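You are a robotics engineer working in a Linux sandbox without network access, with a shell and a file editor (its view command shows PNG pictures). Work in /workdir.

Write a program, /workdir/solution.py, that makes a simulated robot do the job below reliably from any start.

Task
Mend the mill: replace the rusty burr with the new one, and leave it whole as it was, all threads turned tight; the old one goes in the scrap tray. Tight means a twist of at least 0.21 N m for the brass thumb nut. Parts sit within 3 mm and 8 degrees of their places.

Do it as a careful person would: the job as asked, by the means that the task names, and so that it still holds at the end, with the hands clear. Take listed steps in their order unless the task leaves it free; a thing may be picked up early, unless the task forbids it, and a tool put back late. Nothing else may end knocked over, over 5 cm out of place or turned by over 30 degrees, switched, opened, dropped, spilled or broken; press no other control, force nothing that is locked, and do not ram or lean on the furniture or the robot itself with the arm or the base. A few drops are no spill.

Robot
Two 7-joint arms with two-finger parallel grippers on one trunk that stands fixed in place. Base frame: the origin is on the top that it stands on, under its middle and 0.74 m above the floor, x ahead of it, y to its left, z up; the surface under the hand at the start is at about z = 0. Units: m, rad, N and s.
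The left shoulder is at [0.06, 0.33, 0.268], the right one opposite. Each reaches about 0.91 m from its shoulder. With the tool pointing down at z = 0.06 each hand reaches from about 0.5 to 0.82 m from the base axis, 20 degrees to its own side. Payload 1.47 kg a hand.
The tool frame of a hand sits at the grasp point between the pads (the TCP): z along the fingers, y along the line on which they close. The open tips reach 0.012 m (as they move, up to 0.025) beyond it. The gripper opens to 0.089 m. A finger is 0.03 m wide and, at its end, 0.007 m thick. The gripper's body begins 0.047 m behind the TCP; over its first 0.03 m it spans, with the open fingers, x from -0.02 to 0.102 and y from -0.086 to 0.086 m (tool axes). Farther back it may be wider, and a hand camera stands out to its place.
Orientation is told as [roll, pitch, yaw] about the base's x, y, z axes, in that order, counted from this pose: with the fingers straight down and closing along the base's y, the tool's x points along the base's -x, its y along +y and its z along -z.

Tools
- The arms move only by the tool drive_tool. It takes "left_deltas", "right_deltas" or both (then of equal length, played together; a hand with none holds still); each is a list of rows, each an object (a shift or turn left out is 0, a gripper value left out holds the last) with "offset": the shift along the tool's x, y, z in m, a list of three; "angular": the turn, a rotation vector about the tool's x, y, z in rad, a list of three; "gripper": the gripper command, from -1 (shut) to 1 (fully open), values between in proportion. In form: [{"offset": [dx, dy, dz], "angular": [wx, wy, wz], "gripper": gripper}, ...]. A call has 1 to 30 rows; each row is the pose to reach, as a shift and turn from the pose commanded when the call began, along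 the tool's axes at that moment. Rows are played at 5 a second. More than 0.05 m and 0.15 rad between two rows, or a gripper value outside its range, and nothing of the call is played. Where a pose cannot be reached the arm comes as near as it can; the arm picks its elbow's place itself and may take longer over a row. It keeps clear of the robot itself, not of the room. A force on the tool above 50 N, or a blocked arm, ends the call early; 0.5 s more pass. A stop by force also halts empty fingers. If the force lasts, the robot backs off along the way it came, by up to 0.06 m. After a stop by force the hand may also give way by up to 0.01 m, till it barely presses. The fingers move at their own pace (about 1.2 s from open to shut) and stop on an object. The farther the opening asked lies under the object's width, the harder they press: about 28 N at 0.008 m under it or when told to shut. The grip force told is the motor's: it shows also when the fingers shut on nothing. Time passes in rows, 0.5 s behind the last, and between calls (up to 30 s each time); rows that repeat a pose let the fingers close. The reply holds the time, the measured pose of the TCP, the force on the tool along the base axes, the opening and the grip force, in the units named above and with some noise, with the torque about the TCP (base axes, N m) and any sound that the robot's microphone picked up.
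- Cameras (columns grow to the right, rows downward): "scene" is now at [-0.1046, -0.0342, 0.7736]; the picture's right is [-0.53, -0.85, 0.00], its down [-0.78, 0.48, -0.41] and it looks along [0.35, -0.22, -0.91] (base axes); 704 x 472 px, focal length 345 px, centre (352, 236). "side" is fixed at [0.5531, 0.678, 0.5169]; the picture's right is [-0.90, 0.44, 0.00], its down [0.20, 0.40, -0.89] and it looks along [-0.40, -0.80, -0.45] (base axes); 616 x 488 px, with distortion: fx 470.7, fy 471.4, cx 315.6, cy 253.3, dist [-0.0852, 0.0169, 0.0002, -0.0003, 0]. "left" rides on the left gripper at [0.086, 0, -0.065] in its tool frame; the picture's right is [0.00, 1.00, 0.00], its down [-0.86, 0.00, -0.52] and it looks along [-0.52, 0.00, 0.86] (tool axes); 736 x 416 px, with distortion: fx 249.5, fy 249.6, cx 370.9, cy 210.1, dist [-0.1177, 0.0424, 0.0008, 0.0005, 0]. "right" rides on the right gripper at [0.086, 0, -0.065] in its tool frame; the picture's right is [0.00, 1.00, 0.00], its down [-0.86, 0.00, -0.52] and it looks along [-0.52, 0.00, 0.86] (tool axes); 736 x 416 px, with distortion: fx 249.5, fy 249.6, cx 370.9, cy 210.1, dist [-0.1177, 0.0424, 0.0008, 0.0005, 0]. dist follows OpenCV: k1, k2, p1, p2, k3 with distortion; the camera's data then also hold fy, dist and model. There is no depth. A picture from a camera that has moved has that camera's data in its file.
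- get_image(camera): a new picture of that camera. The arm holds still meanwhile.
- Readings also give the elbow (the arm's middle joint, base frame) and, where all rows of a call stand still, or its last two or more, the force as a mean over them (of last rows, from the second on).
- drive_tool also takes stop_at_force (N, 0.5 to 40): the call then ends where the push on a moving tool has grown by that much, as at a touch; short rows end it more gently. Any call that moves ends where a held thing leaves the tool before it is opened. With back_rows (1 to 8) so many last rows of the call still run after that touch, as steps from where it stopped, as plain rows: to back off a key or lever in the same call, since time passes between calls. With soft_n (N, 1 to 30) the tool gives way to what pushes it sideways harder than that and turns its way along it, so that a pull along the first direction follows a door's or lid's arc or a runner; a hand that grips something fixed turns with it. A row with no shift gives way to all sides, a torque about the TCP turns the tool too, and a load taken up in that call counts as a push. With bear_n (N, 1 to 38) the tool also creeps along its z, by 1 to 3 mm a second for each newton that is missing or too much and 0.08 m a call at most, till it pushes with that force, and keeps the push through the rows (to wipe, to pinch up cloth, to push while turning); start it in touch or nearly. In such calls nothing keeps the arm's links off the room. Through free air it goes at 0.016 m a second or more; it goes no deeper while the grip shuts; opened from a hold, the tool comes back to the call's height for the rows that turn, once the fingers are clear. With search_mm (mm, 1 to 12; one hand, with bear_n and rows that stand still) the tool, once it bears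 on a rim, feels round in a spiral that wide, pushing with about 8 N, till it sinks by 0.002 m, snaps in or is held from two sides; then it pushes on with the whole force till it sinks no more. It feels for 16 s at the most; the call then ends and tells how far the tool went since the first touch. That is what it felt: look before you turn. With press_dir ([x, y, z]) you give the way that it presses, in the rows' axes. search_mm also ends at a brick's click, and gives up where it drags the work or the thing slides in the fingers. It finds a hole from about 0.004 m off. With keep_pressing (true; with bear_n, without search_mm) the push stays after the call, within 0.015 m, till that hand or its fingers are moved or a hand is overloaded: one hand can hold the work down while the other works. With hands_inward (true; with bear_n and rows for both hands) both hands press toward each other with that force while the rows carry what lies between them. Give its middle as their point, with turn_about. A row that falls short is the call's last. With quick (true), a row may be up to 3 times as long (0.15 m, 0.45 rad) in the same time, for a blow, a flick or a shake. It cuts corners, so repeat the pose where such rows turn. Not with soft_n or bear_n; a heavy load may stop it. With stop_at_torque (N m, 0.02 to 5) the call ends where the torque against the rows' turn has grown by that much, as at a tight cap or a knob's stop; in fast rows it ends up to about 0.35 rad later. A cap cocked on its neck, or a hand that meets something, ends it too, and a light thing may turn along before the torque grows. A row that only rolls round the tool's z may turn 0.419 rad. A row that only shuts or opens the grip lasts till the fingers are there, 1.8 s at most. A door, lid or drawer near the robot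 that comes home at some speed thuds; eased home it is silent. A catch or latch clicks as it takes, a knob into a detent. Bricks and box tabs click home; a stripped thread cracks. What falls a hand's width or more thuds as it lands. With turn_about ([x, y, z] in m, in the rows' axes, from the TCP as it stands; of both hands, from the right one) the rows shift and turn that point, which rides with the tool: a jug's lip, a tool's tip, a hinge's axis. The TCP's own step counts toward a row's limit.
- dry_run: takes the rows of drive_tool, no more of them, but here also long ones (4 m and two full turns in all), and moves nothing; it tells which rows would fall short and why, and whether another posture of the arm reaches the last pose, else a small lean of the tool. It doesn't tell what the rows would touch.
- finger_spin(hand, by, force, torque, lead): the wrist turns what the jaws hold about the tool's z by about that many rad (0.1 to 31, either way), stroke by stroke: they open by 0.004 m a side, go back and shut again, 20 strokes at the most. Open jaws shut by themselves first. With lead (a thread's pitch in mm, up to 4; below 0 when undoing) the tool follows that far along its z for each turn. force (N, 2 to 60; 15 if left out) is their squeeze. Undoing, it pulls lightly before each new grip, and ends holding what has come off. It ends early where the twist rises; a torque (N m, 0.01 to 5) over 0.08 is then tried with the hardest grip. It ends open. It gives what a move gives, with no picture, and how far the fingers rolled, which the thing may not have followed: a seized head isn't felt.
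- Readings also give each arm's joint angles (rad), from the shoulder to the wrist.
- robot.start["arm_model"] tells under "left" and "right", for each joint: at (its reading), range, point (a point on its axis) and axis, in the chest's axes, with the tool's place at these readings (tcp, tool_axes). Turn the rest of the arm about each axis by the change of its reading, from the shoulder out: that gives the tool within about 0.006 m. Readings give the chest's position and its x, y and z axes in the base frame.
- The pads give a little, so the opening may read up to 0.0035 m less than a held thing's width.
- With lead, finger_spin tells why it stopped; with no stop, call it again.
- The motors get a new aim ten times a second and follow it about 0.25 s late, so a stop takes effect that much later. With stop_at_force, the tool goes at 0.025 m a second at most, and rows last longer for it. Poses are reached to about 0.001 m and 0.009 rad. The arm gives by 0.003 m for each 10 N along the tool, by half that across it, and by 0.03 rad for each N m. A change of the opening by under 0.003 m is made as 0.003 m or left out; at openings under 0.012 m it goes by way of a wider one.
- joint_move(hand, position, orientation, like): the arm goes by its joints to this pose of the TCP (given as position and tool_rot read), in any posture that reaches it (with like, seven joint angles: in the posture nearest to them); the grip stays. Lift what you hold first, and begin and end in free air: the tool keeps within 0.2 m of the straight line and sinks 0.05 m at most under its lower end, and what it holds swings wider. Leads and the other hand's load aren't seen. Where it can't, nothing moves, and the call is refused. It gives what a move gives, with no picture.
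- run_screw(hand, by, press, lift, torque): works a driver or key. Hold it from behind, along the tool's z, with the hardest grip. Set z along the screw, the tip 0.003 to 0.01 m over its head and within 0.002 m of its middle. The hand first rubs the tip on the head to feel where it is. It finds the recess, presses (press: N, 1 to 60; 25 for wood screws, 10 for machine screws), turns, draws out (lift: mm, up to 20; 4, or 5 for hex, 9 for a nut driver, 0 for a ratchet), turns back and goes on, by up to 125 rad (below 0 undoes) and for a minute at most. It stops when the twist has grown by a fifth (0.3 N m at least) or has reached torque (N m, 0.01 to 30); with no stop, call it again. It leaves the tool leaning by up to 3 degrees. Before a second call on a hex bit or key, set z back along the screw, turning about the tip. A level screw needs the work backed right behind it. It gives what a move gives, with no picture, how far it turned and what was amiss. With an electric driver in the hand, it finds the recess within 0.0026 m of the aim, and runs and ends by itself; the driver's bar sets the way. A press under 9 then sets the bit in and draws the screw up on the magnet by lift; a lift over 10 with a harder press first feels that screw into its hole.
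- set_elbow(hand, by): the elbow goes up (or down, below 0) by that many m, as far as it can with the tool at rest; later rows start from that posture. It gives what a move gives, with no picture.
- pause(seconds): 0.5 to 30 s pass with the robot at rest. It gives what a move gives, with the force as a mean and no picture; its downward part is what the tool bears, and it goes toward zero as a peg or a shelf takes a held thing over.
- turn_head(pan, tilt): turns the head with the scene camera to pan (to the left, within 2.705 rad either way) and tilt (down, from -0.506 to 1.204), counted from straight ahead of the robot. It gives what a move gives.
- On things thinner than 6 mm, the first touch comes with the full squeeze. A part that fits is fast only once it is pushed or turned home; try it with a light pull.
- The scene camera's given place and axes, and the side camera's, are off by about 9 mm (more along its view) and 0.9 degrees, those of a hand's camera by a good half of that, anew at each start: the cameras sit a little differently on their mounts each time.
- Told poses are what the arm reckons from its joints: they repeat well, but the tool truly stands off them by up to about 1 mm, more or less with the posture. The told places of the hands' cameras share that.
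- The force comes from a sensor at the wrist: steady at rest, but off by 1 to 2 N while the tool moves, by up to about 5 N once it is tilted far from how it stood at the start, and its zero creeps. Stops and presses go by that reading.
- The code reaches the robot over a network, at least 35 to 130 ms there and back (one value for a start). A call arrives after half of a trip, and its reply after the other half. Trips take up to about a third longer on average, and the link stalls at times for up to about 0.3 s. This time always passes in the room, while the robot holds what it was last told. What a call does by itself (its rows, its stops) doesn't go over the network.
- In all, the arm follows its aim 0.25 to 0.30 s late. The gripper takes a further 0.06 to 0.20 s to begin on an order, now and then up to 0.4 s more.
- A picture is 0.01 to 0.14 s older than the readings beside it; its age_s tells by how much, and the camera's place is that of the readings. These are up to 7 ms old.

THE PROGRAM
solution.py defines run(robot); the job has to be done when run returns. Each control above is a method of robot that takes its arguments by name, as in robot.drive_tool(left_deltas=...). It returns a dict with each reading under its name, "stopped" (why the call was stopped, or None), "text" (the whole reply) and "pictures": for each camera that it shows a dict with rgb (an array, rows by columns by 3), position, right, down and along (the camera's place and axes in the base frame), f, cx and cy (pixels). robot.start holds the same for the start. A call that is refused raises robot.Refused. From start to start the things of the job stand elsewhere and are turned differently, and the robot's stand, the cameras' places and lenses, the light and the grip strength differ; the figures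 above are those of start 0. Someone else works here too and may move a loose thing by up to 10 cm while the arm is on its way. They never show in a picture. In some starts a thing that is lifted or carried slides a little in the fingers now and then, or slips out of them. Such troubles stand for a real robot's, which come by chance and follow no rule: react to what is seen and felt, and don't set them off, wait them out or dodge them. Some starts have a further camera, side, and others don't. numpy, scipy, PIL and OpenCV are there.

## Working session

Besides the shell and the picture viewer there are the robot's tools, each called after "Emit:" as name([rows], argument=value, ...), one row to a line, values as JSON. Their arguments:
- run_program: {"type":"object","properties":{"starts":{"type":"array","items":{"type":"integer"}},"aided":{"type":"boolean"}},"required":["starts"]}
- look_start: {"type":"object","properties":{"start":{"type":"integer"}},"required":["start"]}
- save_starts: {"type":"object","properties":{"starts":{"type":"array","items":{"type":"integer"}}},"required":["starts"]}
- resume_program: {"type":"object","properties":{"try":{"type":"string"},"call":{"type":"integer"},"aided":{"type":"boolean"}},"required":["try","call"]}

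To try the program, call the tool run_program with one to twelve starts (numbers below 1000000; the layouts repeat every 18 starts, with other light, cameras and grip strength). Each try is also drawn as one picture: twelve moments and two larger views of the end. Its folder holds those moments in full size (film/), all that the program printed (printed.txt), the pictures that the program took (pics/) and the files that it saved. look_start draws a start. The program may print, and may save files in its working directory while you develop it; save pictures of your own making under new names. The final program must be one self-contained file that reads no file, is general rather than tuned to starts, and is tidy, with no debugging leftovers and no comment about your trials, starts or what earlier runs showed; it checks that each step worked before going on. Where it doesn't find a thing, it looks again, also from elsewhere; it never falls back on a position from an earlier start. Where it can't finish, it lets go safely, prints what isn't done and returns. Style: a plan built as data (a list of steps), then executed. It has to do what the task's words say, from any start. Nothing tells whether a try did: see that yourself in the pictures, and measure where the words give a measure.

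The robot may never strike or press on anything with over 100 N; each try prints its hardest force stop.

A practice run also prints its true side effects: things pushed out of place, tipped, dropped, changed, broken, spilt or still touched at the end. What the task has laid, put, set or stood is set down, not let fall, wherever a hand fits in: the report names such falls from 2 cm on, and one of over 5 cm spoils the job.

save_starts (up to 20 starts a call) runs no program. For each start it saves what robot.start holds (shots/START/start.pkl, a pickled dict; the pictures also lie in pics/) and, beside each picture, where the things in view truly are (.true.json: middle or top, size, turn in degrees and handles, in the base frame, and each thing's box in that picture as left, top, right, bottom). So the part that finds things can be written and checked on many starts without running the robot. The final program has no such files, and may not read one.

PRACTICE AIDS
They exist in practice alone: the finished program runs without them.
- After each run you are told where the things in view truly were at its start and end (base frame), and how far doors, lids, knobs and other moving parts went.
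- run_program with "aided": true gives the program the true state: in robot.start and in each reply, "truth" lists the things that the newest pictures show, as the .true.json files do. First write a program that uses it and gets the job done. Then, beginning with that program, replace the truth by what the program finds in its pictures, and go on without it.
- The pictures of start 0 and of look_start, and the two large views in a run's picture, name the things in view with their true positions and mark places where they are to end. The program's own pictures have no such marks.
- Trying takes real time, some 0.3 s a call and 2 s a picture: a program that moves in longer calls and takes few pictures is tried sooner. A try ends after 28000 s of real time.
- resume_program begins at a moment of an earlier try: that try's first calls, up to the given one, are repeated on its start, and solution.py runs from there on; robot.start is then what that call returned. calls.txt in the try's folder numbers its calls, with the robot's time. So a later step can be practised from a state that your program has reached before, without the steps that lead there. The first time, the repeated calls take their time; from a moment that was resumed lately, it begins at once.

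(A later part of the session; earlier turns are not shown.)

View /workdir/runs/026_start224/film.png

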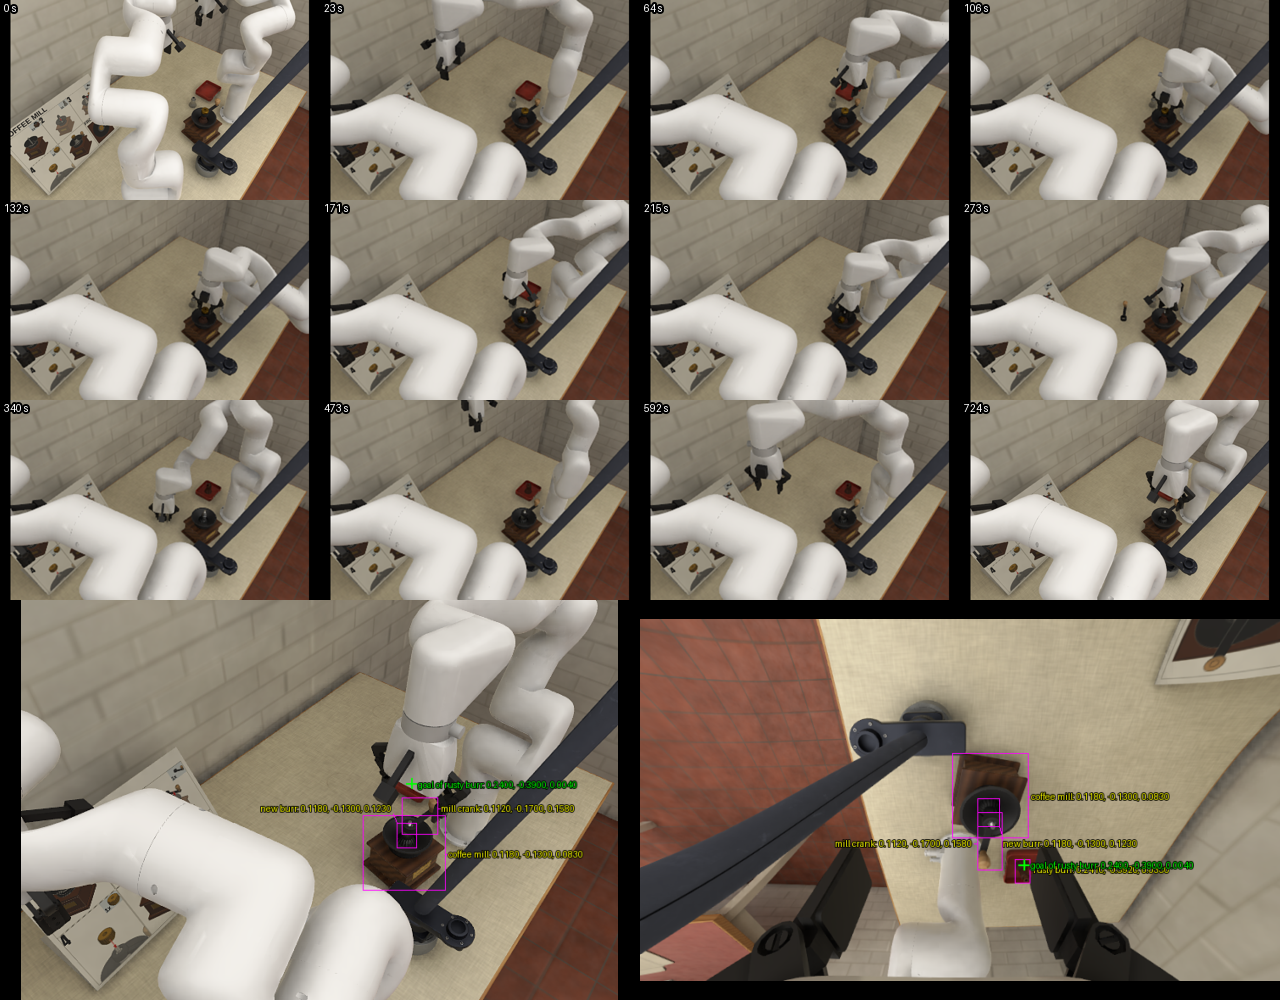

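```bash
cd /workdir; awk '/accident/{f=1} f' runs/026_start208/log.txt | cut -c1-175 | grep -vE 'views_from' | sed -n 9,75p; grep -B3 'did not get hold' runs/026_start208/log.txt | grep -E 'touch|set_jaws' | cut -c1-150
```

```text
[222]   #103 set_jaws/1 p(258.9,-145.2,266.8) tw-0.01 ln(0.00,0.00) F(-0.1,0.0,0.0) Tz-0.01 w49.9 q3=0.3 
[233]     recognise crank (259,-108,146) y-112 t113 err(-4.6,3.6,1.1,8.8,14.1) credit 0.26 28.1s
[233]     recognise crank (270,-117,147) y-143 t130 err(-2.9,7.9,23.2,-22.5,31.5) credit 0.17 32.2s
[233]     recognise crank (272,-123,146) y-124 t87 err(2.5,-3.1,4.8,-3.4,-12.5) credit 0.27 25.4s
[269]     recognise crank (268,-117,139) y-123 t95 err(-1.4,1.5,0.3,-2.3,-4.1) credit 0.26 28.6s
[304]     recognise crank (248,-113,168) y-106 t110 err(-10.5,1.2,13.0,15.5,10.5) credit 0.25 26.1s
[336]     recognise crank (264,-125,163) y-120 t95 err(-2.4,-4.0,12.1,0.5,-4.4) credit 0.35 23.9s
[336]     recognise crank (163,-205,78) y64 t108 err(-40.2,-46.4,-27.1,-174.6,8.9) credit 0.18 23.8s
[336]     recognise crank (487,-3,81) y4 t117 err(275.5,120.4,-83.8,125.5,17.8) credit 0.19 6.1s
[372]     recognise crank (264,-125,161) y-121 t95 err(-2.7,-4.0,11.0,0.5,-4.0) credit 0.29 22.8s
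[406]     recognise crank (530,33,96) y-136 t110 err(307.2,167.0,-75.9,-14.9,10.7) credit 0.18 6.6s
[416]   #158 go/14 p(413.3,-104.3,380.4) tw-0.00 ln(-0.00,-0.00) F(-0.2,0.1,0.0) Tz0.01 w49.9 q3=-0.2 
[417]   #159 straighten/0 p(414.0,-104.3,380.4) tw-0.00 ln(-0.00,-0.00) F(-0.2,-0.2,0.1) Tz0.01 w49.9 q3=0.0 
[426]     recognise crank (269,-117,139) y-122 t97 err(-0.3,0.5,-0.8,-0.9,-2.0) credit 0.42 17.1s
[453]     recognise crank (269,-117,140) y-121 t98 err(0.5,0.3,-0.6,0.2,-1.0) credit 0.40 26.2s
[483]   #179 set_jaws/1 p(226.4,-144.0,230.3) tw0.80 ln(0.00,-0.00) F(-0.2,-0.3,0.4) Tz0.0 w41.1 q3=-0.2 
[486]   #180 go/15 p(147.5,-152.9,243.5) tw1.43 ln(-0.62,-0.12) F(-0.2,-0.1,-0.3) Tz0.02 w41.1 q3=0.3 
[486]   #181 pic 37 confirm
[486]     track crank (270,-117,140) y-120 t98 err(1.5,0.0,-0.6,0.6,-1.0) credit 0.56 0.2s
[491]   #182 touch/17 p(193.2,-165.8,180.1) tw1.66 ln(-0.57,-0.26) F(-3.6,1.4,2.3) Tz0.1 w41.6 q3=0.2 
[491]   #183 pic 38 confirm
[491]     track crank (270,-117,140) y-120 t98 err(1.4,-0.2,-0.6,0.7,-1.0) credit 0.48 0.2s
[492]   #184 touch/9 p(193.2,-165.7,180.0) tw1.66 ln(-0.57,-0.26) F(-2.8,0.5,1.6) Tz0.09 w41.1 q3=0.2 S 3: the force on the tool changed by as much as was asked; 
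[492] !! setback: the fingers did not get hold of the crank
[494]   #185 set_jaws/1 p(193.3,-166.5,179.5) tw1.66 ln(-0.57,-0.26) F(-0.2,0.0,-0.3) Tz0.03 w59.3 q3=0.2 
[496]   #186 touch/9 p(194.3,-166.5,219.6) tw1.67 ln(-0.57,-0.26) F(-0.3,-0.1,-0.2) Tz0.02 w59.3 q3=0.2 
[505]     recognise crank (263,-126,163) y-121 t91 err(-3.1,-4.8,12.6,0.2,-7.8) credit 0.37 17.8s
[505]     recognise crank (272,-132,164) y-148 t168 err(8.9,-9.8,8.0,-27.1,69.2) credit 0.19 21.1s
[505]     recognise crank (270,-118,142) y-121 t101 err(1.3,-0.4,0.9,-0.4,1.9) credit 0.46 16.9s
[542]     recognise crank (269,-117,140) y-121 t99 err(0.5,0.1,-0.3,0.3,-0.0) credit 0.41 26.0s
[573]   #206 set_jaws/1 p(228.3,-145.2,232.1) tw0.80 ln(0.00,0.00) F(-0.3,-0.3,-0.2) Tz0.0 w41.1 q3=-0.3 
[576]   #207 go/15 p(147.6,-153.9,244.1) tw1.45 ln(-0.61,-0.12) F(0.0,-0.2,-0.1) Tz0.02 w41.1 q3=0.2 
[576]   #208 pic 45 confirm
[576]     track crank (269,-117,140) y-120 t99 err(1.0,-0.2,-0.3,0.7,-0.0) credit 0.60 0.2s
[581]   #209 touch/17 p(193.2,-166.0,180.6) tw1.66 ln(-0.57,-0.26) F(-3.3,0.7,2.0) Tz0.1 w41.1 q3=0.1 
[581]   #210 pic 46 confirm
[581]     track crank (270,-117,140) y-120 t99 err(1.6,-0.2,-0.3,1.1,-0.0) credit 0.53 0.2s
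[582]   #211 touch/9 p(193.4,-166.1,180.5) tw1.67 ln(-0.57,-0.27) F(-3.0,0.5,1.4) Tz0.08 w41.1 q3=0.1 S 3: the force on the tool changed by as much as was asked; 
[582] !! setback: the fingers did not get hold of the crank
[583]   #212 set_jaws/1 p(193.4,-166.6,180.0) tw1.67 ln(-0.57,-0.26) F(-0.1,0.0,-0.2) Tz0.01 w59.3 q3=0.1 
[585]   #213 touch/6 p(193.3,-166.9,210.2) tw1.67 ln(-0.57,-0.26) F(-0.1,0.0,-0.2) Tz0.0 w59.3 q3=0.1 
[595]     recognise crank (267,-115,144) y-120 t80 err(-1.4,0.9,8.0,0.7,-19.1) credit 0.34 19.4s
[595]     recognise crank (162,-170,86) y13 t108 err(-38.0,-27.4,-13.6,134.4,9.5) credit 0.18 17.6s
[595]     recognise crank (270,-117,143) y-121 t101 err(1.5,0.1,2.0,-0.3,1.8) credit 0.45 18.8s
[632]     recognise crank (269,-117,140) y-121 t99 err(0.5,0.0,0.3,0.4,0.1) credit 0.41 27.1s
[663]   #233 set_jaws/1 p(228.3,-145.7,231.3) tw0.80 ln(0.00,0.01) F(-0.3,-0.5,-0.3) Tz0.01 w41.1 q3=-0.3 
[667]   #234 go/16 p(139.9,-146.8,233.5) tw1.38 ln(-0.76,-0.05) F(-0.3,-0.2,0.0) Tz0.05 w41.1 q3=0.3 
[667]   #235 pic 53 confirm
[667]     track crank (270,-117,140) y-120 t99 err(1.1,-0.0,0.3,0.6,0.1) credit 0.58 0.2s
[672]   #236 touch/17 p(191.4,-164.3,178.7) tw1.64 ln(-0.72,-0.26) F(-2.3,-0.1,1.3) Tz0.06 w41.1 q3=0.2 S 17: the force on the tool changed by as much as was asked;
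[672] !! setback: the fingers did not get hold of the crank
[673]   #237 set_jaws/1 p(191.2,-165.4,177.6) tw1.64 ln(-0.72,-0.25) F(-0.3,-0.3,0.2) Tz0.07 w59.3 q3=0.2 
[675]   #238 touch/9 p(191.0,-165.0,217.9) tw1.64 ln(-0.72,-0.25) F(-0.7,-0.2,-0.3) Tz0.05 w59.3 q3=0.2 
[685]     recognise crank (267,-116,146) y-120 t83 err(-1.3,0.6,8.6,1.0,-15.9) credit 0.35 20.4s
[685]     recognise crank (270,-110,142) y-135 t167 err(10.2,-2.4,0.2,-13.7,68.3) credit 0.15 21.3s
[685]     recognise crank (270,-118,143) y-121 t101 err(1.2,-0.3,2.3,-0.3,2.0) credit 0.47 19.2s
[722]     recognise crank (269,-117,141) y-121 t99 err(0.6,0.3,1.0,0.2,-0.2) credit 0.41 25.8s
[752]   #258 set_jaws/1 p(228.3,-145.5,230.0) tw0.80 ln(-0.00,0.01) F(-0.3,0.0,-0.2) Tz0.0 w41.1 q3=-0.4 
[756]   #259 go/17 p(138.3,-146.4,232.8) tw1.36 ln(-0.77,-0.04) F(-0.4,-0.6,0.0) Tz0.07 w41.1 q3=0.2 
[756]   #260 pic 60 confirm
[756]     track crank (269,-117,141) y-121 t99 err(0.0,0.1,1.0,0.4,-0.2) credit 0.54 0.2s
[760]   #261 touch/16 p(189.4,-163.9,177.0) tw1.62 ln(-0.73,-0.24) F(-2.9,-0.2,2.3) Tz0.12 w41.1 q3=0.1 
[760]   #262 pic 61 confirm
[760]     track crank (269,-117,141) y-121 t99 err(0.3,0.5,1.0,0.3,-0.2) credit 0.56 0.2s
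[761]   #263 touch/9 p(189.3,-164.0,176.9) tw1.62 ln(-0.73,-0.25) F(-2.7,0.9,0.8) Tz0.07 w41.1 q3=0.1 S 3: the force on the tool changed by as much as was asked; 
[761] !! setback: the fingers did not get hold of the crank
[762]   #264 set_jaws/1 p(190.2,-165.4,175.8) tw1.63 ln(-0.73,-0.25) F(-0.4,-0.1,0.1) Tz0.04 w59.3 q3=0.1 
[492]   #184 touch/9 p(193.2,-165.7,180.0) tw1.66 ln(-0.57,-0.26) F(-2.8,0.5,1.6) Tz0.09 w41.1 q3=0.2 S 3: the force on the tool changed by as much as
[582]   #211 touch/9 p(193.4,-166.1,180.5) tw1.67 ln(-0.57,-0.27) F(-3.0,0.5,1.4) Tz0.08 w41.1 q3=0.1 S 3: the force on the tool changed by as much as
[672]   #236 touch/17 p(191.4,-164.3,178.7) tw1.64 ln(-0.72,-0.26) F(-2.3,-0.1,1.3) Tz0.06 w41.1 q3=0.2 S 17: the force on the tool changed by as much
[761]   #263 touch/9 p(189.3,-164.0,176.9) tw1.62 ln(-0.73,-0.25) F(-2.7,0.9,0.8) Tz0.07 w41.1 q3=0.1 S 3: the force on the tool changed by as much as
[850]   #288 touch/17 p(194.2,-167.9,181.5) tw1.69 ln(-0.42,-0.25) F(-2.5,-0.3,1.4) Tz0.08 w41.1 q3=-0.2 S 17: the force on the tool changed by as muc
[939]   #313 touch/17 p(192.1,-166.6,180.0) tw1.66 ln(-0.57,-0.26) F(-0.8,-0.8,1.5) Tz0.05 w41.1 q3=-0.1 S 17: the force on the tool changed by as muc
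[1027]   #338 touch/17 p(194.6,-167.8,182.1) tw1.69 ln(-0.42,-0.24) F(-1.4,-1.1,1.7) Tz0.05 w41.1 q3=-0.3 S 17: the force on the tool changed by as mu
[1116]   #365 touch/9 p(192.4,-165.8,179.3) tw1.66 ln(-0.57,-0.26) F(-3.1,0.3,1.1) Tz0.11 w41.1 q3=-0.2 S 3: the force on the tool changed by as much 
[1204]   #390 touch/17 p(191.0,-165.4,178.4) tw1.64 ln(-0.72,-0.26) F(-2.8,0.0,0.8) Tz0.1 w41.1 q3=-0.1 S 17: the force on the tool changed by as much
```

```bash
cd /workdir; sed -n 1,50p runs/026_start230/log.txt | cut -c1-150 | grep -v 'views_from'; grep -B8 'did not get hold' runs/026_start230/log.txt | cut -c1-170;  grep -B12 'not where it was' runs/026_start229/log.txt | cut -c1-170; grep -B4 'did not get hold' runs/026_start215/log.txt | cut -c1-170
```

```text
[0] /workdir/runs/026_start230 7539
[0] == park_left_arm
[5]   #1 swing/0 p(287.7,-437.6,419.2) tw-2.70 ln(0.00,0.00) F(0.1,-0.1,0.0) Tz0.0 w88.8 q3=0.2 
[5] == survey
[6]   #2 line/1 p(287.7,-437.6,419.2) tw-2.70 ln(0.00,0.00) F(0.1,-0.1,0.0) Tz0.0 w88.8 q3=0.2 
[11]   #3 go/22 p(349.7,-466.5,380.2) tw-0.00 ln(0.00,0.00) F(0.0,0.2,-0.3) Tz0.0 w88.8 q3=-0.2 
[12]   #4 straighten/0 p(349.5,-466.5,379.7) tw-0.00 ln(0.00,0.00) F(0.0,0.0,0.0) Tz0.0 w88.8 q3=-0.0 
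[26]   #14 set_jaws/1 p(359.9,50.0,379.6) tw-0.60 ln(-0.00,-0.00) F(0.1,0.1,-0.1) Tz0.0 w49.9 q3=0.7 
[31]   #15 swing/22 p(210.3,-77.7,309.8) tw2.01 ln(0.00,-0.01) F(-0.1,0.0,-0.2) Tz0.0 w49.9 q3=0.3 
[31]   #16 pic 4 survey
[35]   #17 swing/16 p(212.4,-79.6,239.5) tw0.00 ln(0.00,0.00) F(0.1,0.1,0.1) Tz0.0 w49.9 q3=0.7 
[35]   #18 pic 5 survey
[39]   #19 swing/16 p(213.0,-79.3,205.3) tw-2.00 ln(-0.00,0.00) F(0.2,0.2,-0.1) Tz0.0 w49.9 q3=0.9 
[39]   #20 pic 6 survey
[39] !! setback: the mill is not seen clearly
[41]   #21 set_jaws/1 p(212.9,-79.1,205.4) tw-2.00 ln(0.00,0.00) F(0.2,0.3,-0.1) Tz0.0 w67.9 q3=0.9 
[44]   #22 touch/11 p(213.2,-79.5,255.1) tw-2.00 ln(-0.00,0.00) F(0.1,0.3,-0.1) Tz-0.01 w67.9 q3=0.8 
[46]   #23 line/3 p(212.5,-78.7,378.9) tw-2.00 ln(0.00,0.00) F(-0.1,0.1,-0.2) Tz0.0 w67.9 q3=0.7 
[49]   #24 go/16 p(225.6,-56.1,379.9) tw-0.00 ln(0.00,0.00) F(0.0,0.3,-0.2) Tz0.0 w67.9 q3=0.5 
[51]   #25 straighten/0 p(225.7,-55.8,379.4) tw-0.01 ln(-0.00,-0.00) F(0.3,0.3,-0.1) Tz0.0 w67.9 q3=0.0 
[87]   #51 set_jaws/1 p(249.8,-599.8,380.3) tw0.00 ln(-0.00,-0.00) F(0.0,0.2,0.0) Tz0.0 w49.9 q3=-0.4 
[92]   #52 swing/22 p(336.9,-197.9,329.7) tw1.42 ln(-0.00,0.00) F(0.2,0.4,-0.1) Tz0.0 w49.9 q3=-0.1 
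[94]   #53 swing/9 p(217.0,-77.2,309.6) tw2.00 ln(-0.00,0.00) F(0.1,-0.1,0.0) Tz0.0 w49.9 q3=-0.0 
[94]   #54 pic 15 survey
[98]   #55 swing/16 p(213.4,-76.0,240.2) tw-0.00 ln(-0.00,0.00) F(0.2,0.2,0.1) Tz0.0 w49.9 q3=0.4 
[98]   #56 pic 16 survey
[102]   #57 swing/16 p(213.8,-78.1,204.7) tw-2.00 ln(0.00,0.00) F(0.1,0.4,-0.1) Tz0.01 w49.9 q3=0.8 
[394]   #201 go/29 p(166.5,-168.5,184.5) tw2.07 ln(0.19,0.42) F(0.5,-0.3,-0.1) Tz-0.02 w41.5 q3=-0.3 
[397]   #202 go/10 p(124.9,-154.1,159.4) tw2.71 ln(0.25,0.55) F(0.3,-0.1,0.0) Tz0.01 w41.5 q3=-0.4 
[397]   #203 pic 42 confirm
[397]     track new burr (86,-193,0) y50 t0 err(-0.0,0.3,-0.5,20.2,0.0) credit 0.46 0.2s
[401]   #204 touch/17 p(92.0,-186.5,94.0) tw2.57 ln(0.33,0.51) F(0.1,-0.3,0.1) Tz0.01 w41.5 q3=-0.4 
[401]   #205 pic 43 confirm
[401]     track new burr (86,-193,0) y89 t0 err(0.2,0.5,-0.5,-1.2,0.0) credit 0.58 0.2s
[403]   #206 touch/9 p(92.7,-186.2,66.0) tw2.58 ln(0.32,0.51) F(0.3,0.1,0.1) Tz0.02 w41.5 q3=-0.4 S 8: the force on the tool changed by as much as was asked; 
[403] !! setback: the fingers did not get hold of the new burr
[671]   #327 pic 71 confirm
[671]     track mill (214,-29,0) y-98 t0 err(-0.2,-0.0,0.0,0.1,0.0) credit 0.61 0.2s
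[671]     track new burr (214,-29,94) y142 t0 err(-0.1,0.5,-0.6,0.3,0.0) credit 0.37 0.1s
[671] == seat_crank
[673]   #329 set_jaws/1 p(213.4,-29.1,199.8) tw0.10 ln(0.00,-0.00) F(0.8,0.3,-0.2) Tz0.0 w50.4 q3=0.6 
[678]   #330 go/23 p(427.0,-454.8,151.1) tw-1.32 ln(0.00,0.00) F(0.8,0.1,0.0) Tz0.01 w50.4 q3=0.3 
[680]   #331 go/2 p(420.0,-479.0,146.8) tw-1.38 ln(-0.00,0.00) F(0.8,0.1,-0.2) Tz0.02 w50.4 q3=0.2 
[680]   #332 pic 72 confirm
[680]     track crank (421,-479,0) y78 t0 err(-0.1,-0.3,0.1,0.2,0.0) credit 0.70 0.2s
[684]   #333 touch/17 p(419.7,-478.8,66.2) tw-1.38 ln(-0.00,0.00) F(0.9,0.2,-0.2) Tz0.01 w50.4 q3=0.2 
[684]   #334 pic 73 confirm
[684]     track crank (409,-490,0) y83 t0 err(44.3,67.3,0.1,0.6,0.0) credit 0.00 0.2s
[684] !! setback: the crank is not where it was
[493]   #250 touch/17 p(334.9,143.1,71.3) tw1.66 ln(-0.31,0.07) F(1.2,1.2,-0.3) Tz-0.08 w40.9 q3=0.0 
[493]   #251 pic 50 confirm
[493]     track crank (327,56,16) y64 t82 err(0.4,-1.3,-0.6,0.0,0.7) credit 0.57 0.2s
[496]   #252 touch/9 p(334.0,145.1,41.0) tw1.65 ln(-0.31,0.08) F(1.1,1.7,0.2) Tz-0.07 w40.9 q3=0.0 S 9: the force on the tool changed by as much as was asked; 
[496] !! setback: the fingers did not get hold of the crank
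--
[543]   #277 touch/17 p(338.1,143.7,72.8) tw1.66 ln(-0.46,0.06) F(0.7,1.6,0.1) Tz-0.12 w40.9 q3=0.2 
[543]   #278 pic 58 confirm
[543]     track crank (328,56,16) y64 t82 err(1.1,-1.6,-0.6,-0.4,0.7) credit 0.62 0.2s
[546]   #279 touch/9 p(337.2,144.6,44.5) tw1.66 ln(-0.46,0.06) F(0.9,2.4,0.6) Tz-0.14 w40.9 q3=0.2 S 9: the force on the tool changed by as much as was asked; 
[546] !! setback: the fingers did not get hold of the crank
```

```bash
cd /workdir; ls; wc -l src/*.py; cat dev/mk.sh; cat src/a_geom.py src/b_things.py
```

```text
dev
pics
runs
shots
solution.py
src
start0
v
  239 src/a_geom.py
   88 src/b_things.py
  346 src/c_view.py
  154 src/d_arm.py
  217 src/e_scene.py
  535 src/f_job.py
 1579 total
#!/bin/bash
cd /workdir; cat src/[a-f]_*.py "$@" > solution.py; python3 -m pyflakes solution.py 2>/dev/null | head; python3 -c "import ast;ast.parse(open('solution.py').read())"; wc -l solution.py
import itertools
import math
from dataclasses import dataclass
from functools import cached_property, lru_cache

import cv2
import numpy as np
from scipy import ndimage, optimize
from scipy.spatial.transform import Rotation

# ------------------------------------------------------------------ poses

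UP = np.array([0.0, 0.0, 1.0])
FINGERS_DOWN = np.diag([-1.0, 1.0, -1.0])


def wrap(angle, period=2 * math.pi):
    return (angle + period / 2) % period - period / 2


def unit(v):
    return v / (np.linalg.norm(v, axis=-1, keepdims=True) + 1e-12)


def turn(vector):
    return Rotation.from_rotvec(vector).as_matrix()


def rotvec(matrix):
    return Rotation.from_matrix(matrix).as_rotvec()


def between(a, b):
    """The least turn that takes direction a to direction b."""
    return unit(np.cross(a, b)) * math.acos(np.clip(a @ b, -1, 1))


def bearing(v):
    return math.atan2(v[1], v[0])


def level(angle):
    return np.array([math.cos(angle), math.sin(angle), 0.0])


def gap(a, b):
    """Distance of two points in plan."""
    return math.hypot(a[0] - b[0], a[1] - b[1])


def grid(*axes):
    return np.stack(np.meshgrid(*axes, indexing="ij"), -1).reshape(-1, len(axes))


def ramp(x, zero, one):
    return np.clip((x - zero) / (one - zero), 0, 1)


def cheapest(entries, count=None):
    return sorted(entries, key=lambda entry: entry[0])[:count]


class Pose:
    """Place p and axes R of one frame in another."""

    def __init__(self, p=(0, 0, 0), R=None):
        self.p = np.array(p, float)
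        self.R = np.eye(3) if R is None else R

    def __matmul__(self, other):
        return Pose(self.to_world(other.p), self.R @ other.R)

    def inverse(self):
        return Pose(-self.R.T @ self.p, self.R.T)

    def to_world(self, points):
        return np.asarray(points) @ self.R.T + self.p

    def to_local(self, points):
        return (np.asarray(points) - self.p) @ self.R

    def shifted(self, by):
        return Pose(self.p + by, self.R)

    def raised(self, by):
        return Pose(self.p + by * UP, self.R)

    def at_height(self, z):
        return self.raised(z - self.p[2])

    def advanced(self, by):
        return Pose(self.p + by * self.R[:, 2], self.R)

    def turned(self, vector, about=None):
        about, R = self.p if about is None else about, turn(vector)
        return Pose(about + R @ (self.p - about), R @ self.R)

    @property
    def yaw(self):
        return bearing(self.R[:, 0])

    @property
    def tilt(self):
        return math.acos(np.clip(self.R[2, 2], -1, 1))


def apart(a, b):
    """The distance and the angle between two poses."""
    return np.linalg.norm(a.p - b.p), np.linalg.norm(rotvec(a.R.T @ b.R))


def standing(x, y, z=0.0, yaw=0.0):
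    return Pose((x, y, z), turn(yaw * UP))


# ------------------------------------------------------------------ shapes

class Solid:
    """A convex body between two level polygons that are alike but for their size."""

    def __init__(self, colour, low, high, smooth=False, crisp=False):
        self.colour, self.smooth, self.crisp = colour, smooth, crisp
        self.corners = np.vstack([low, high])
        sides = unit(np.cross(np.roll(low, -1, 0) - low, high - low))
        self.normals = np.vstack([sides, -UP, UP])
        self.offsets = (self.normals * np.vstack([low, low[0], high[0]])).sum(1)

    def distance(self, points):
        return (points @ self.normals.T - self.offsets).max(-1)

    def crossing(self, points, ways, grown):
        """From where to where each ray runs inside the body."""
        speed = ways @ self.normals.T
        at = (self.offsets + grown - points @ self.normals.T) / np.where(abs(speed) < 1e-9, 1e-9, speed)
        return np.where(speed < 0, at, -1).max(1), np.where(speed >= 0, at, 1).min(1)

    def edges(self, eye):
        """Both ends of each outline or crisp edge, as seen from eye."""
        n = len(self.corners) // 2
        k, following = np.arange(n), np.roll(np.arange(n), -1)
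        faces = self.normals @ eye > self.offsets
        first, second = np.concatenate([k, k + n, k]), np.concatenate([following, following + n, k + n])
        sides = faces[:n]
        shows = np.concatenate([sides != faces[n], (sides != faces[n + 1]) | self.crisp,
                                (sides != np.roll(sides, 1)) | (self.crisp and not self.smooth)])
        return self.corners[np.array([first[shows], second[shows]])]

    def filling(self, step):
        """Points spread through the body."""
        low, high = self.corners.min(0), self.corners.max(0)
        counts = np.maximum(1, np.round((high - low) / step))
        points = grid(*(a + (np.arange(n) + 0.5) / n * (b - a) for a, b, n in zip(low, high, counts)))
        return points[self.distance(points) < -0.001]


def ring(radius, z, count, x=0.0, phase=0.0):
    return np.array([radius * level(2 * math.pi * (k + phase) / count) + (x, 0, z) for k in range(count)])


def cone(colour, z0, z1, r0, r1=None, x=0.0, crisp=False):
    r1 = r1 or r0
    count = 48 if r1 > 0.03 else 24 if max(r0, r1) > 0.008 else 12
    mean = 1 + (math.pi / count) ** 2 / 2
    return Solid(colour, ring(r0 * mean, z0, count, x), ring(r1 * mean, z1, count, x), True, crisp)


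def hexagon(colour, z0, z1, flats):
    return Solid(colour, *(ring(flats / math.sqrt(3), z, 6, phase=0.5) for z in (z0, z1)), crisp=True)


def box(colour, x0, x1, y0, y1, z0, z1):
    return Solid(colour, *(np.array([(x0, y0, z), (x1, y0, z), (x1, y1, z), (x0, y1, z)]) for z in (z0, z1)))


def slab(colour, z0, z1, half_x, half_y):
    return box(colour, -half_x, half_x, -half_y, half_y, z0, z1)


def basin(colour, z0, z1, half_x, half_y, flare=0.0015, radius=0.01):
    """A slab with round corners that narrows toward its foot."""
    corner = ring(radius, 0, 12, phase=0.5)
    return Solid(colour, *(corner + np.sign(corner) * (half_x - inset, half_y - inset, 0) + z * UP
                           for z, inset in ((z0, radius + flare), (z1, radius))), smooth=True)


def lattice(solid, step):
    """Points all through a box, its corners included."""
    return grid(*(np.linspace(a, b, 2 + int((b - a) / step)) for a, b in zip(solid.corners[0], solid.corners[6])))


class Shape:
    """Convex solids, less one hollow."""

    def __init__(self, solids, hollow=None):
        self.solids, self.hollow = solids, hollow
        self.corners = np.vstack([s.corners for s in solids + [hollow] if s])
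        self.middle = (self.corners.min(0) + self.corners.max(0)) / 2
        self.radius = np.linalg.norm(self.corners - self.middle, axis=1).max()
        grain = min(self.radius / 4, 0.0045 if self.radius < 0.07 else 0.02)
        self.filling = {}
        for solid in solids:
            self.filling.setdefault(solid.colour, []).extend(solid.filling(grain))

    def distance(self, points):
        d = np.min([s.distance(points) for s in self.solids], axis=0)
        return np.maximum(d, -self.hollow.distance(points)) if self.hollow else d

    def hides(self, points, eye):
        """Whether the shape lies between each point and eye."""
        ways, skin = unit(eye - points), 0.00015
        free = self.hollow.crossing(points, ways, skin) if self.hollow else (1, -1)
        hidden = np.zeros(len(points), bool)
        for solid in self.solids:
            enter, leave = solid.crossing(points, ways, -skin)
            enter = np.maximum(enter, 0)
            hidden |= (leave > enter) & ((enter < free[0]) | (leave > free[1]))
        return hidden

    def contour(self, eye, step):
        """Points and directions of the edges that show from eye."""
        first, second = np.concatenate([s.edges(eye) for s in self.solids + [self.hollow] if s], axis=1)
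        lengths = np.linalg.norm(second - first, axis=1)
        totals = np.cumsum(lengths)
        run = np.arange(step / 2, totals[-1], step)
        k = np.searchsorted(totals, run)
        tangents = unit(second - first)[k]
        points = second[k] - (totals[k] - run)[:, None] * tangents
        keep = (abs(self.distance(points)) < 0.0002) & ~self.hides(points, eye)
        return points[keep], tangents[keep]


def clearance(points, bodies):
    """The least distance of the points from the table and from each (shape, pose), as far as that is small."""
    least = points[:, 2].min()
    for shape, pose in bodies:
        local = pose.to_local(points)
        near = local[np.linalg.norm(local - shape.middle, axis=1) < shape.radius + 0.04]
        least = min(least, shape.distance(near).min()) if len(near) else least
    return least


# ------------------------------------------------------------------ the things of the job

@dataclass(eq=False)
class Grip:
    middle: tuple
    width: float
    bite: float             # how far the fingertips reach past its middle
    across: tuple = None    # the line on which the fingers must close, if it matters
    cost: float = 0.0       # above 0 for a grip in which the part may swing


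@dataclass(eq=False)
class Thing:
    name: str
    shape: Shape
    mark: tuple             # colour, middle and radius of the patch by which it is spotted
    period: float           # the turn after which it looks the same; 0 if it always does
    grips: tuple = ()
    lying: float = 0.0      # its tilt when it lies on its side

    @property
    def pivot(self):
        return self.grips[0].middle if self.grips else self.shape.middle

    def body(self, pose):
        return [(self.shape, pose)]


def burr(name, colour, mark):
    shape = Shape([cone(colour, 0.0007, 0.027, 0.0211, 0.0115), cone(colour, 0.027, 0.0463, 0.0115, crisp=True),
                   hexagon(colour, 0.0463, 0.0572, 0.0151)], cone(None, 0, 0.0573, 0.0041, crisp=True))
    return Thing(name, shape, (mark, (0, 0, 0.02), 0.015), math.pi / 3, (Grip((0, 0, 0.040), 0.023, 0.009),), 1.77)


NEW_BURR = burr("new burr", "grey", "steel")
OLD_BURR = burr("rusty burr", "rust", "rust")
NUT = Thing("thumb nut",
            Shape([cone("brass", 0, 0.005, 0.009), cone("brass", 0.005, 0.016, 0.015),
                   cone("brass", 0.016, 0.017, 0.015, 0.014, crisp=True)], cone(None, -0.0001, 0.0171, 0.004, crisp=True)),
            ("brass", (0, 0, 0.01), 0.012), 0, (Grip((0, 0, 0.011), 0.030, 0.009),), math.pi / 2)
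KNOB = 0.0798
CRANK = Thing("crank",
              Shape([cone("black", 0, 0.014, 0.0158, crisp=True),
                     box("black", 0.012, 0.085, -0.0069, 0.0069, 0.0015, 0.0045),
                     cone("wood", 0.0045, 0.0244, 0.0052, 0.0118, KNOB), cone("wood", 0.0244, 0.0356, 0.0118, x=KNOB),
                     cone("wood", 0.0356, 0.0406, 0.0118, 0.0073, KNOB)], hexagon(None, -0.0001, 0.0141, 0.0156)),
              ("wood", (KNOB, 0, 0.028), 0.011), 2 * math.pi,
              (Grip((0, 0, 0.007), 0.033, 0.005, (0, 1, 0)), Grip((KNOB, 0, 0.028), 0.023, 0.011, (1, 0, 0)),
               Grip((KNOB, 0, 0.028), 0.023, 0.011, (0, 1, 0), 1.5)),
              math.pi / 2)
MILL_TOP, SPINDLE_TOP = 0.0847, 0.165
MILL = Thing("mill",
             Shape([slab("dark", 0.0017, 0.0108, 0.0652, 0.0652), slab("dark", 0.0108, 0.0815, 0.052, 0.052),
                    slab("dark", 0.0815, MILL_TOP, 0.0625, 0.0625), cone("dark", MILL_TOP, 0.122, 0.025, 0.0548),
                    cone("dark", 0.122, 0.1242, 0.0548)], cone(None, 0.1, 0.1243, 0.023, 0.0497, crisp=True)),
             ("dark", (0, 0, 0.065), 0.06), math.pi / 2)
SPINDLE = Shape([cone("dark", 0.094, SPINDLE_TOP, 0.004)])
TRAY = Thing("scrap tray",
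             Shape([basin("red", 0, 0.0248, 0.059, 0.049)], basin(None, 0.004, 0.0249, 0.0583, 0.0483)),
             ("red", (0, 0, 0.012), 0.075), math.pi)
TRAY_FLOOR = 0.004
SEAT = {OLD_BURR: 0.094, NEW_BURR: 0.094, CRANK: 0.140, NUT: 0.154}    # heights of the parts' feet on the mill
PITCH = 0.00125


def tip_reach(opening):
    return float(np.interp(opening, (0, 0.02, 0.04, 0.06, 0.089), (0.0244, 0.0254, 0.0242, 0.0212, 0.0124)))


def finger_boxes(opening):
    """The fingers and their links in the tool frame."""
    tip, inner = tip_reach(opening), opening / 2
    pieces = ((0, 0.007, 0, 0.018), (0, 0.010, 0.018, 0.042), (0, 0.018, 0.040, 0.055), (-0.01, 0.042, 0.055, 0.085))
    return [box(None, -0.016, 0.016, *sorted((side * (inner + a), side * (inner + b))), tip - far, tip - near)
            for a, b, near, far in pieces for side in (-1, 1)]


PALM = box(None, -0.02, 0.104, -0.045, 0.045, -0.11, -0.047)
WRIST = np.vstack([lattice(solid, 0.02) for solid in (PALM, box(None, -0.047, 0.047, -0.065, 0.065, -0.15, -0.077),
                                                      box(None, -0.055, 0.055, -0.055, 0.055, -0.29, -0.15))])


@lru_cache
def finger_points(opening):
    boxes = finger_boxes(opening)
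    return np.vstack([lattice(solid, 0.006 if k < 4 else 0.012) for k, solid in enumerate(boxes)])
```

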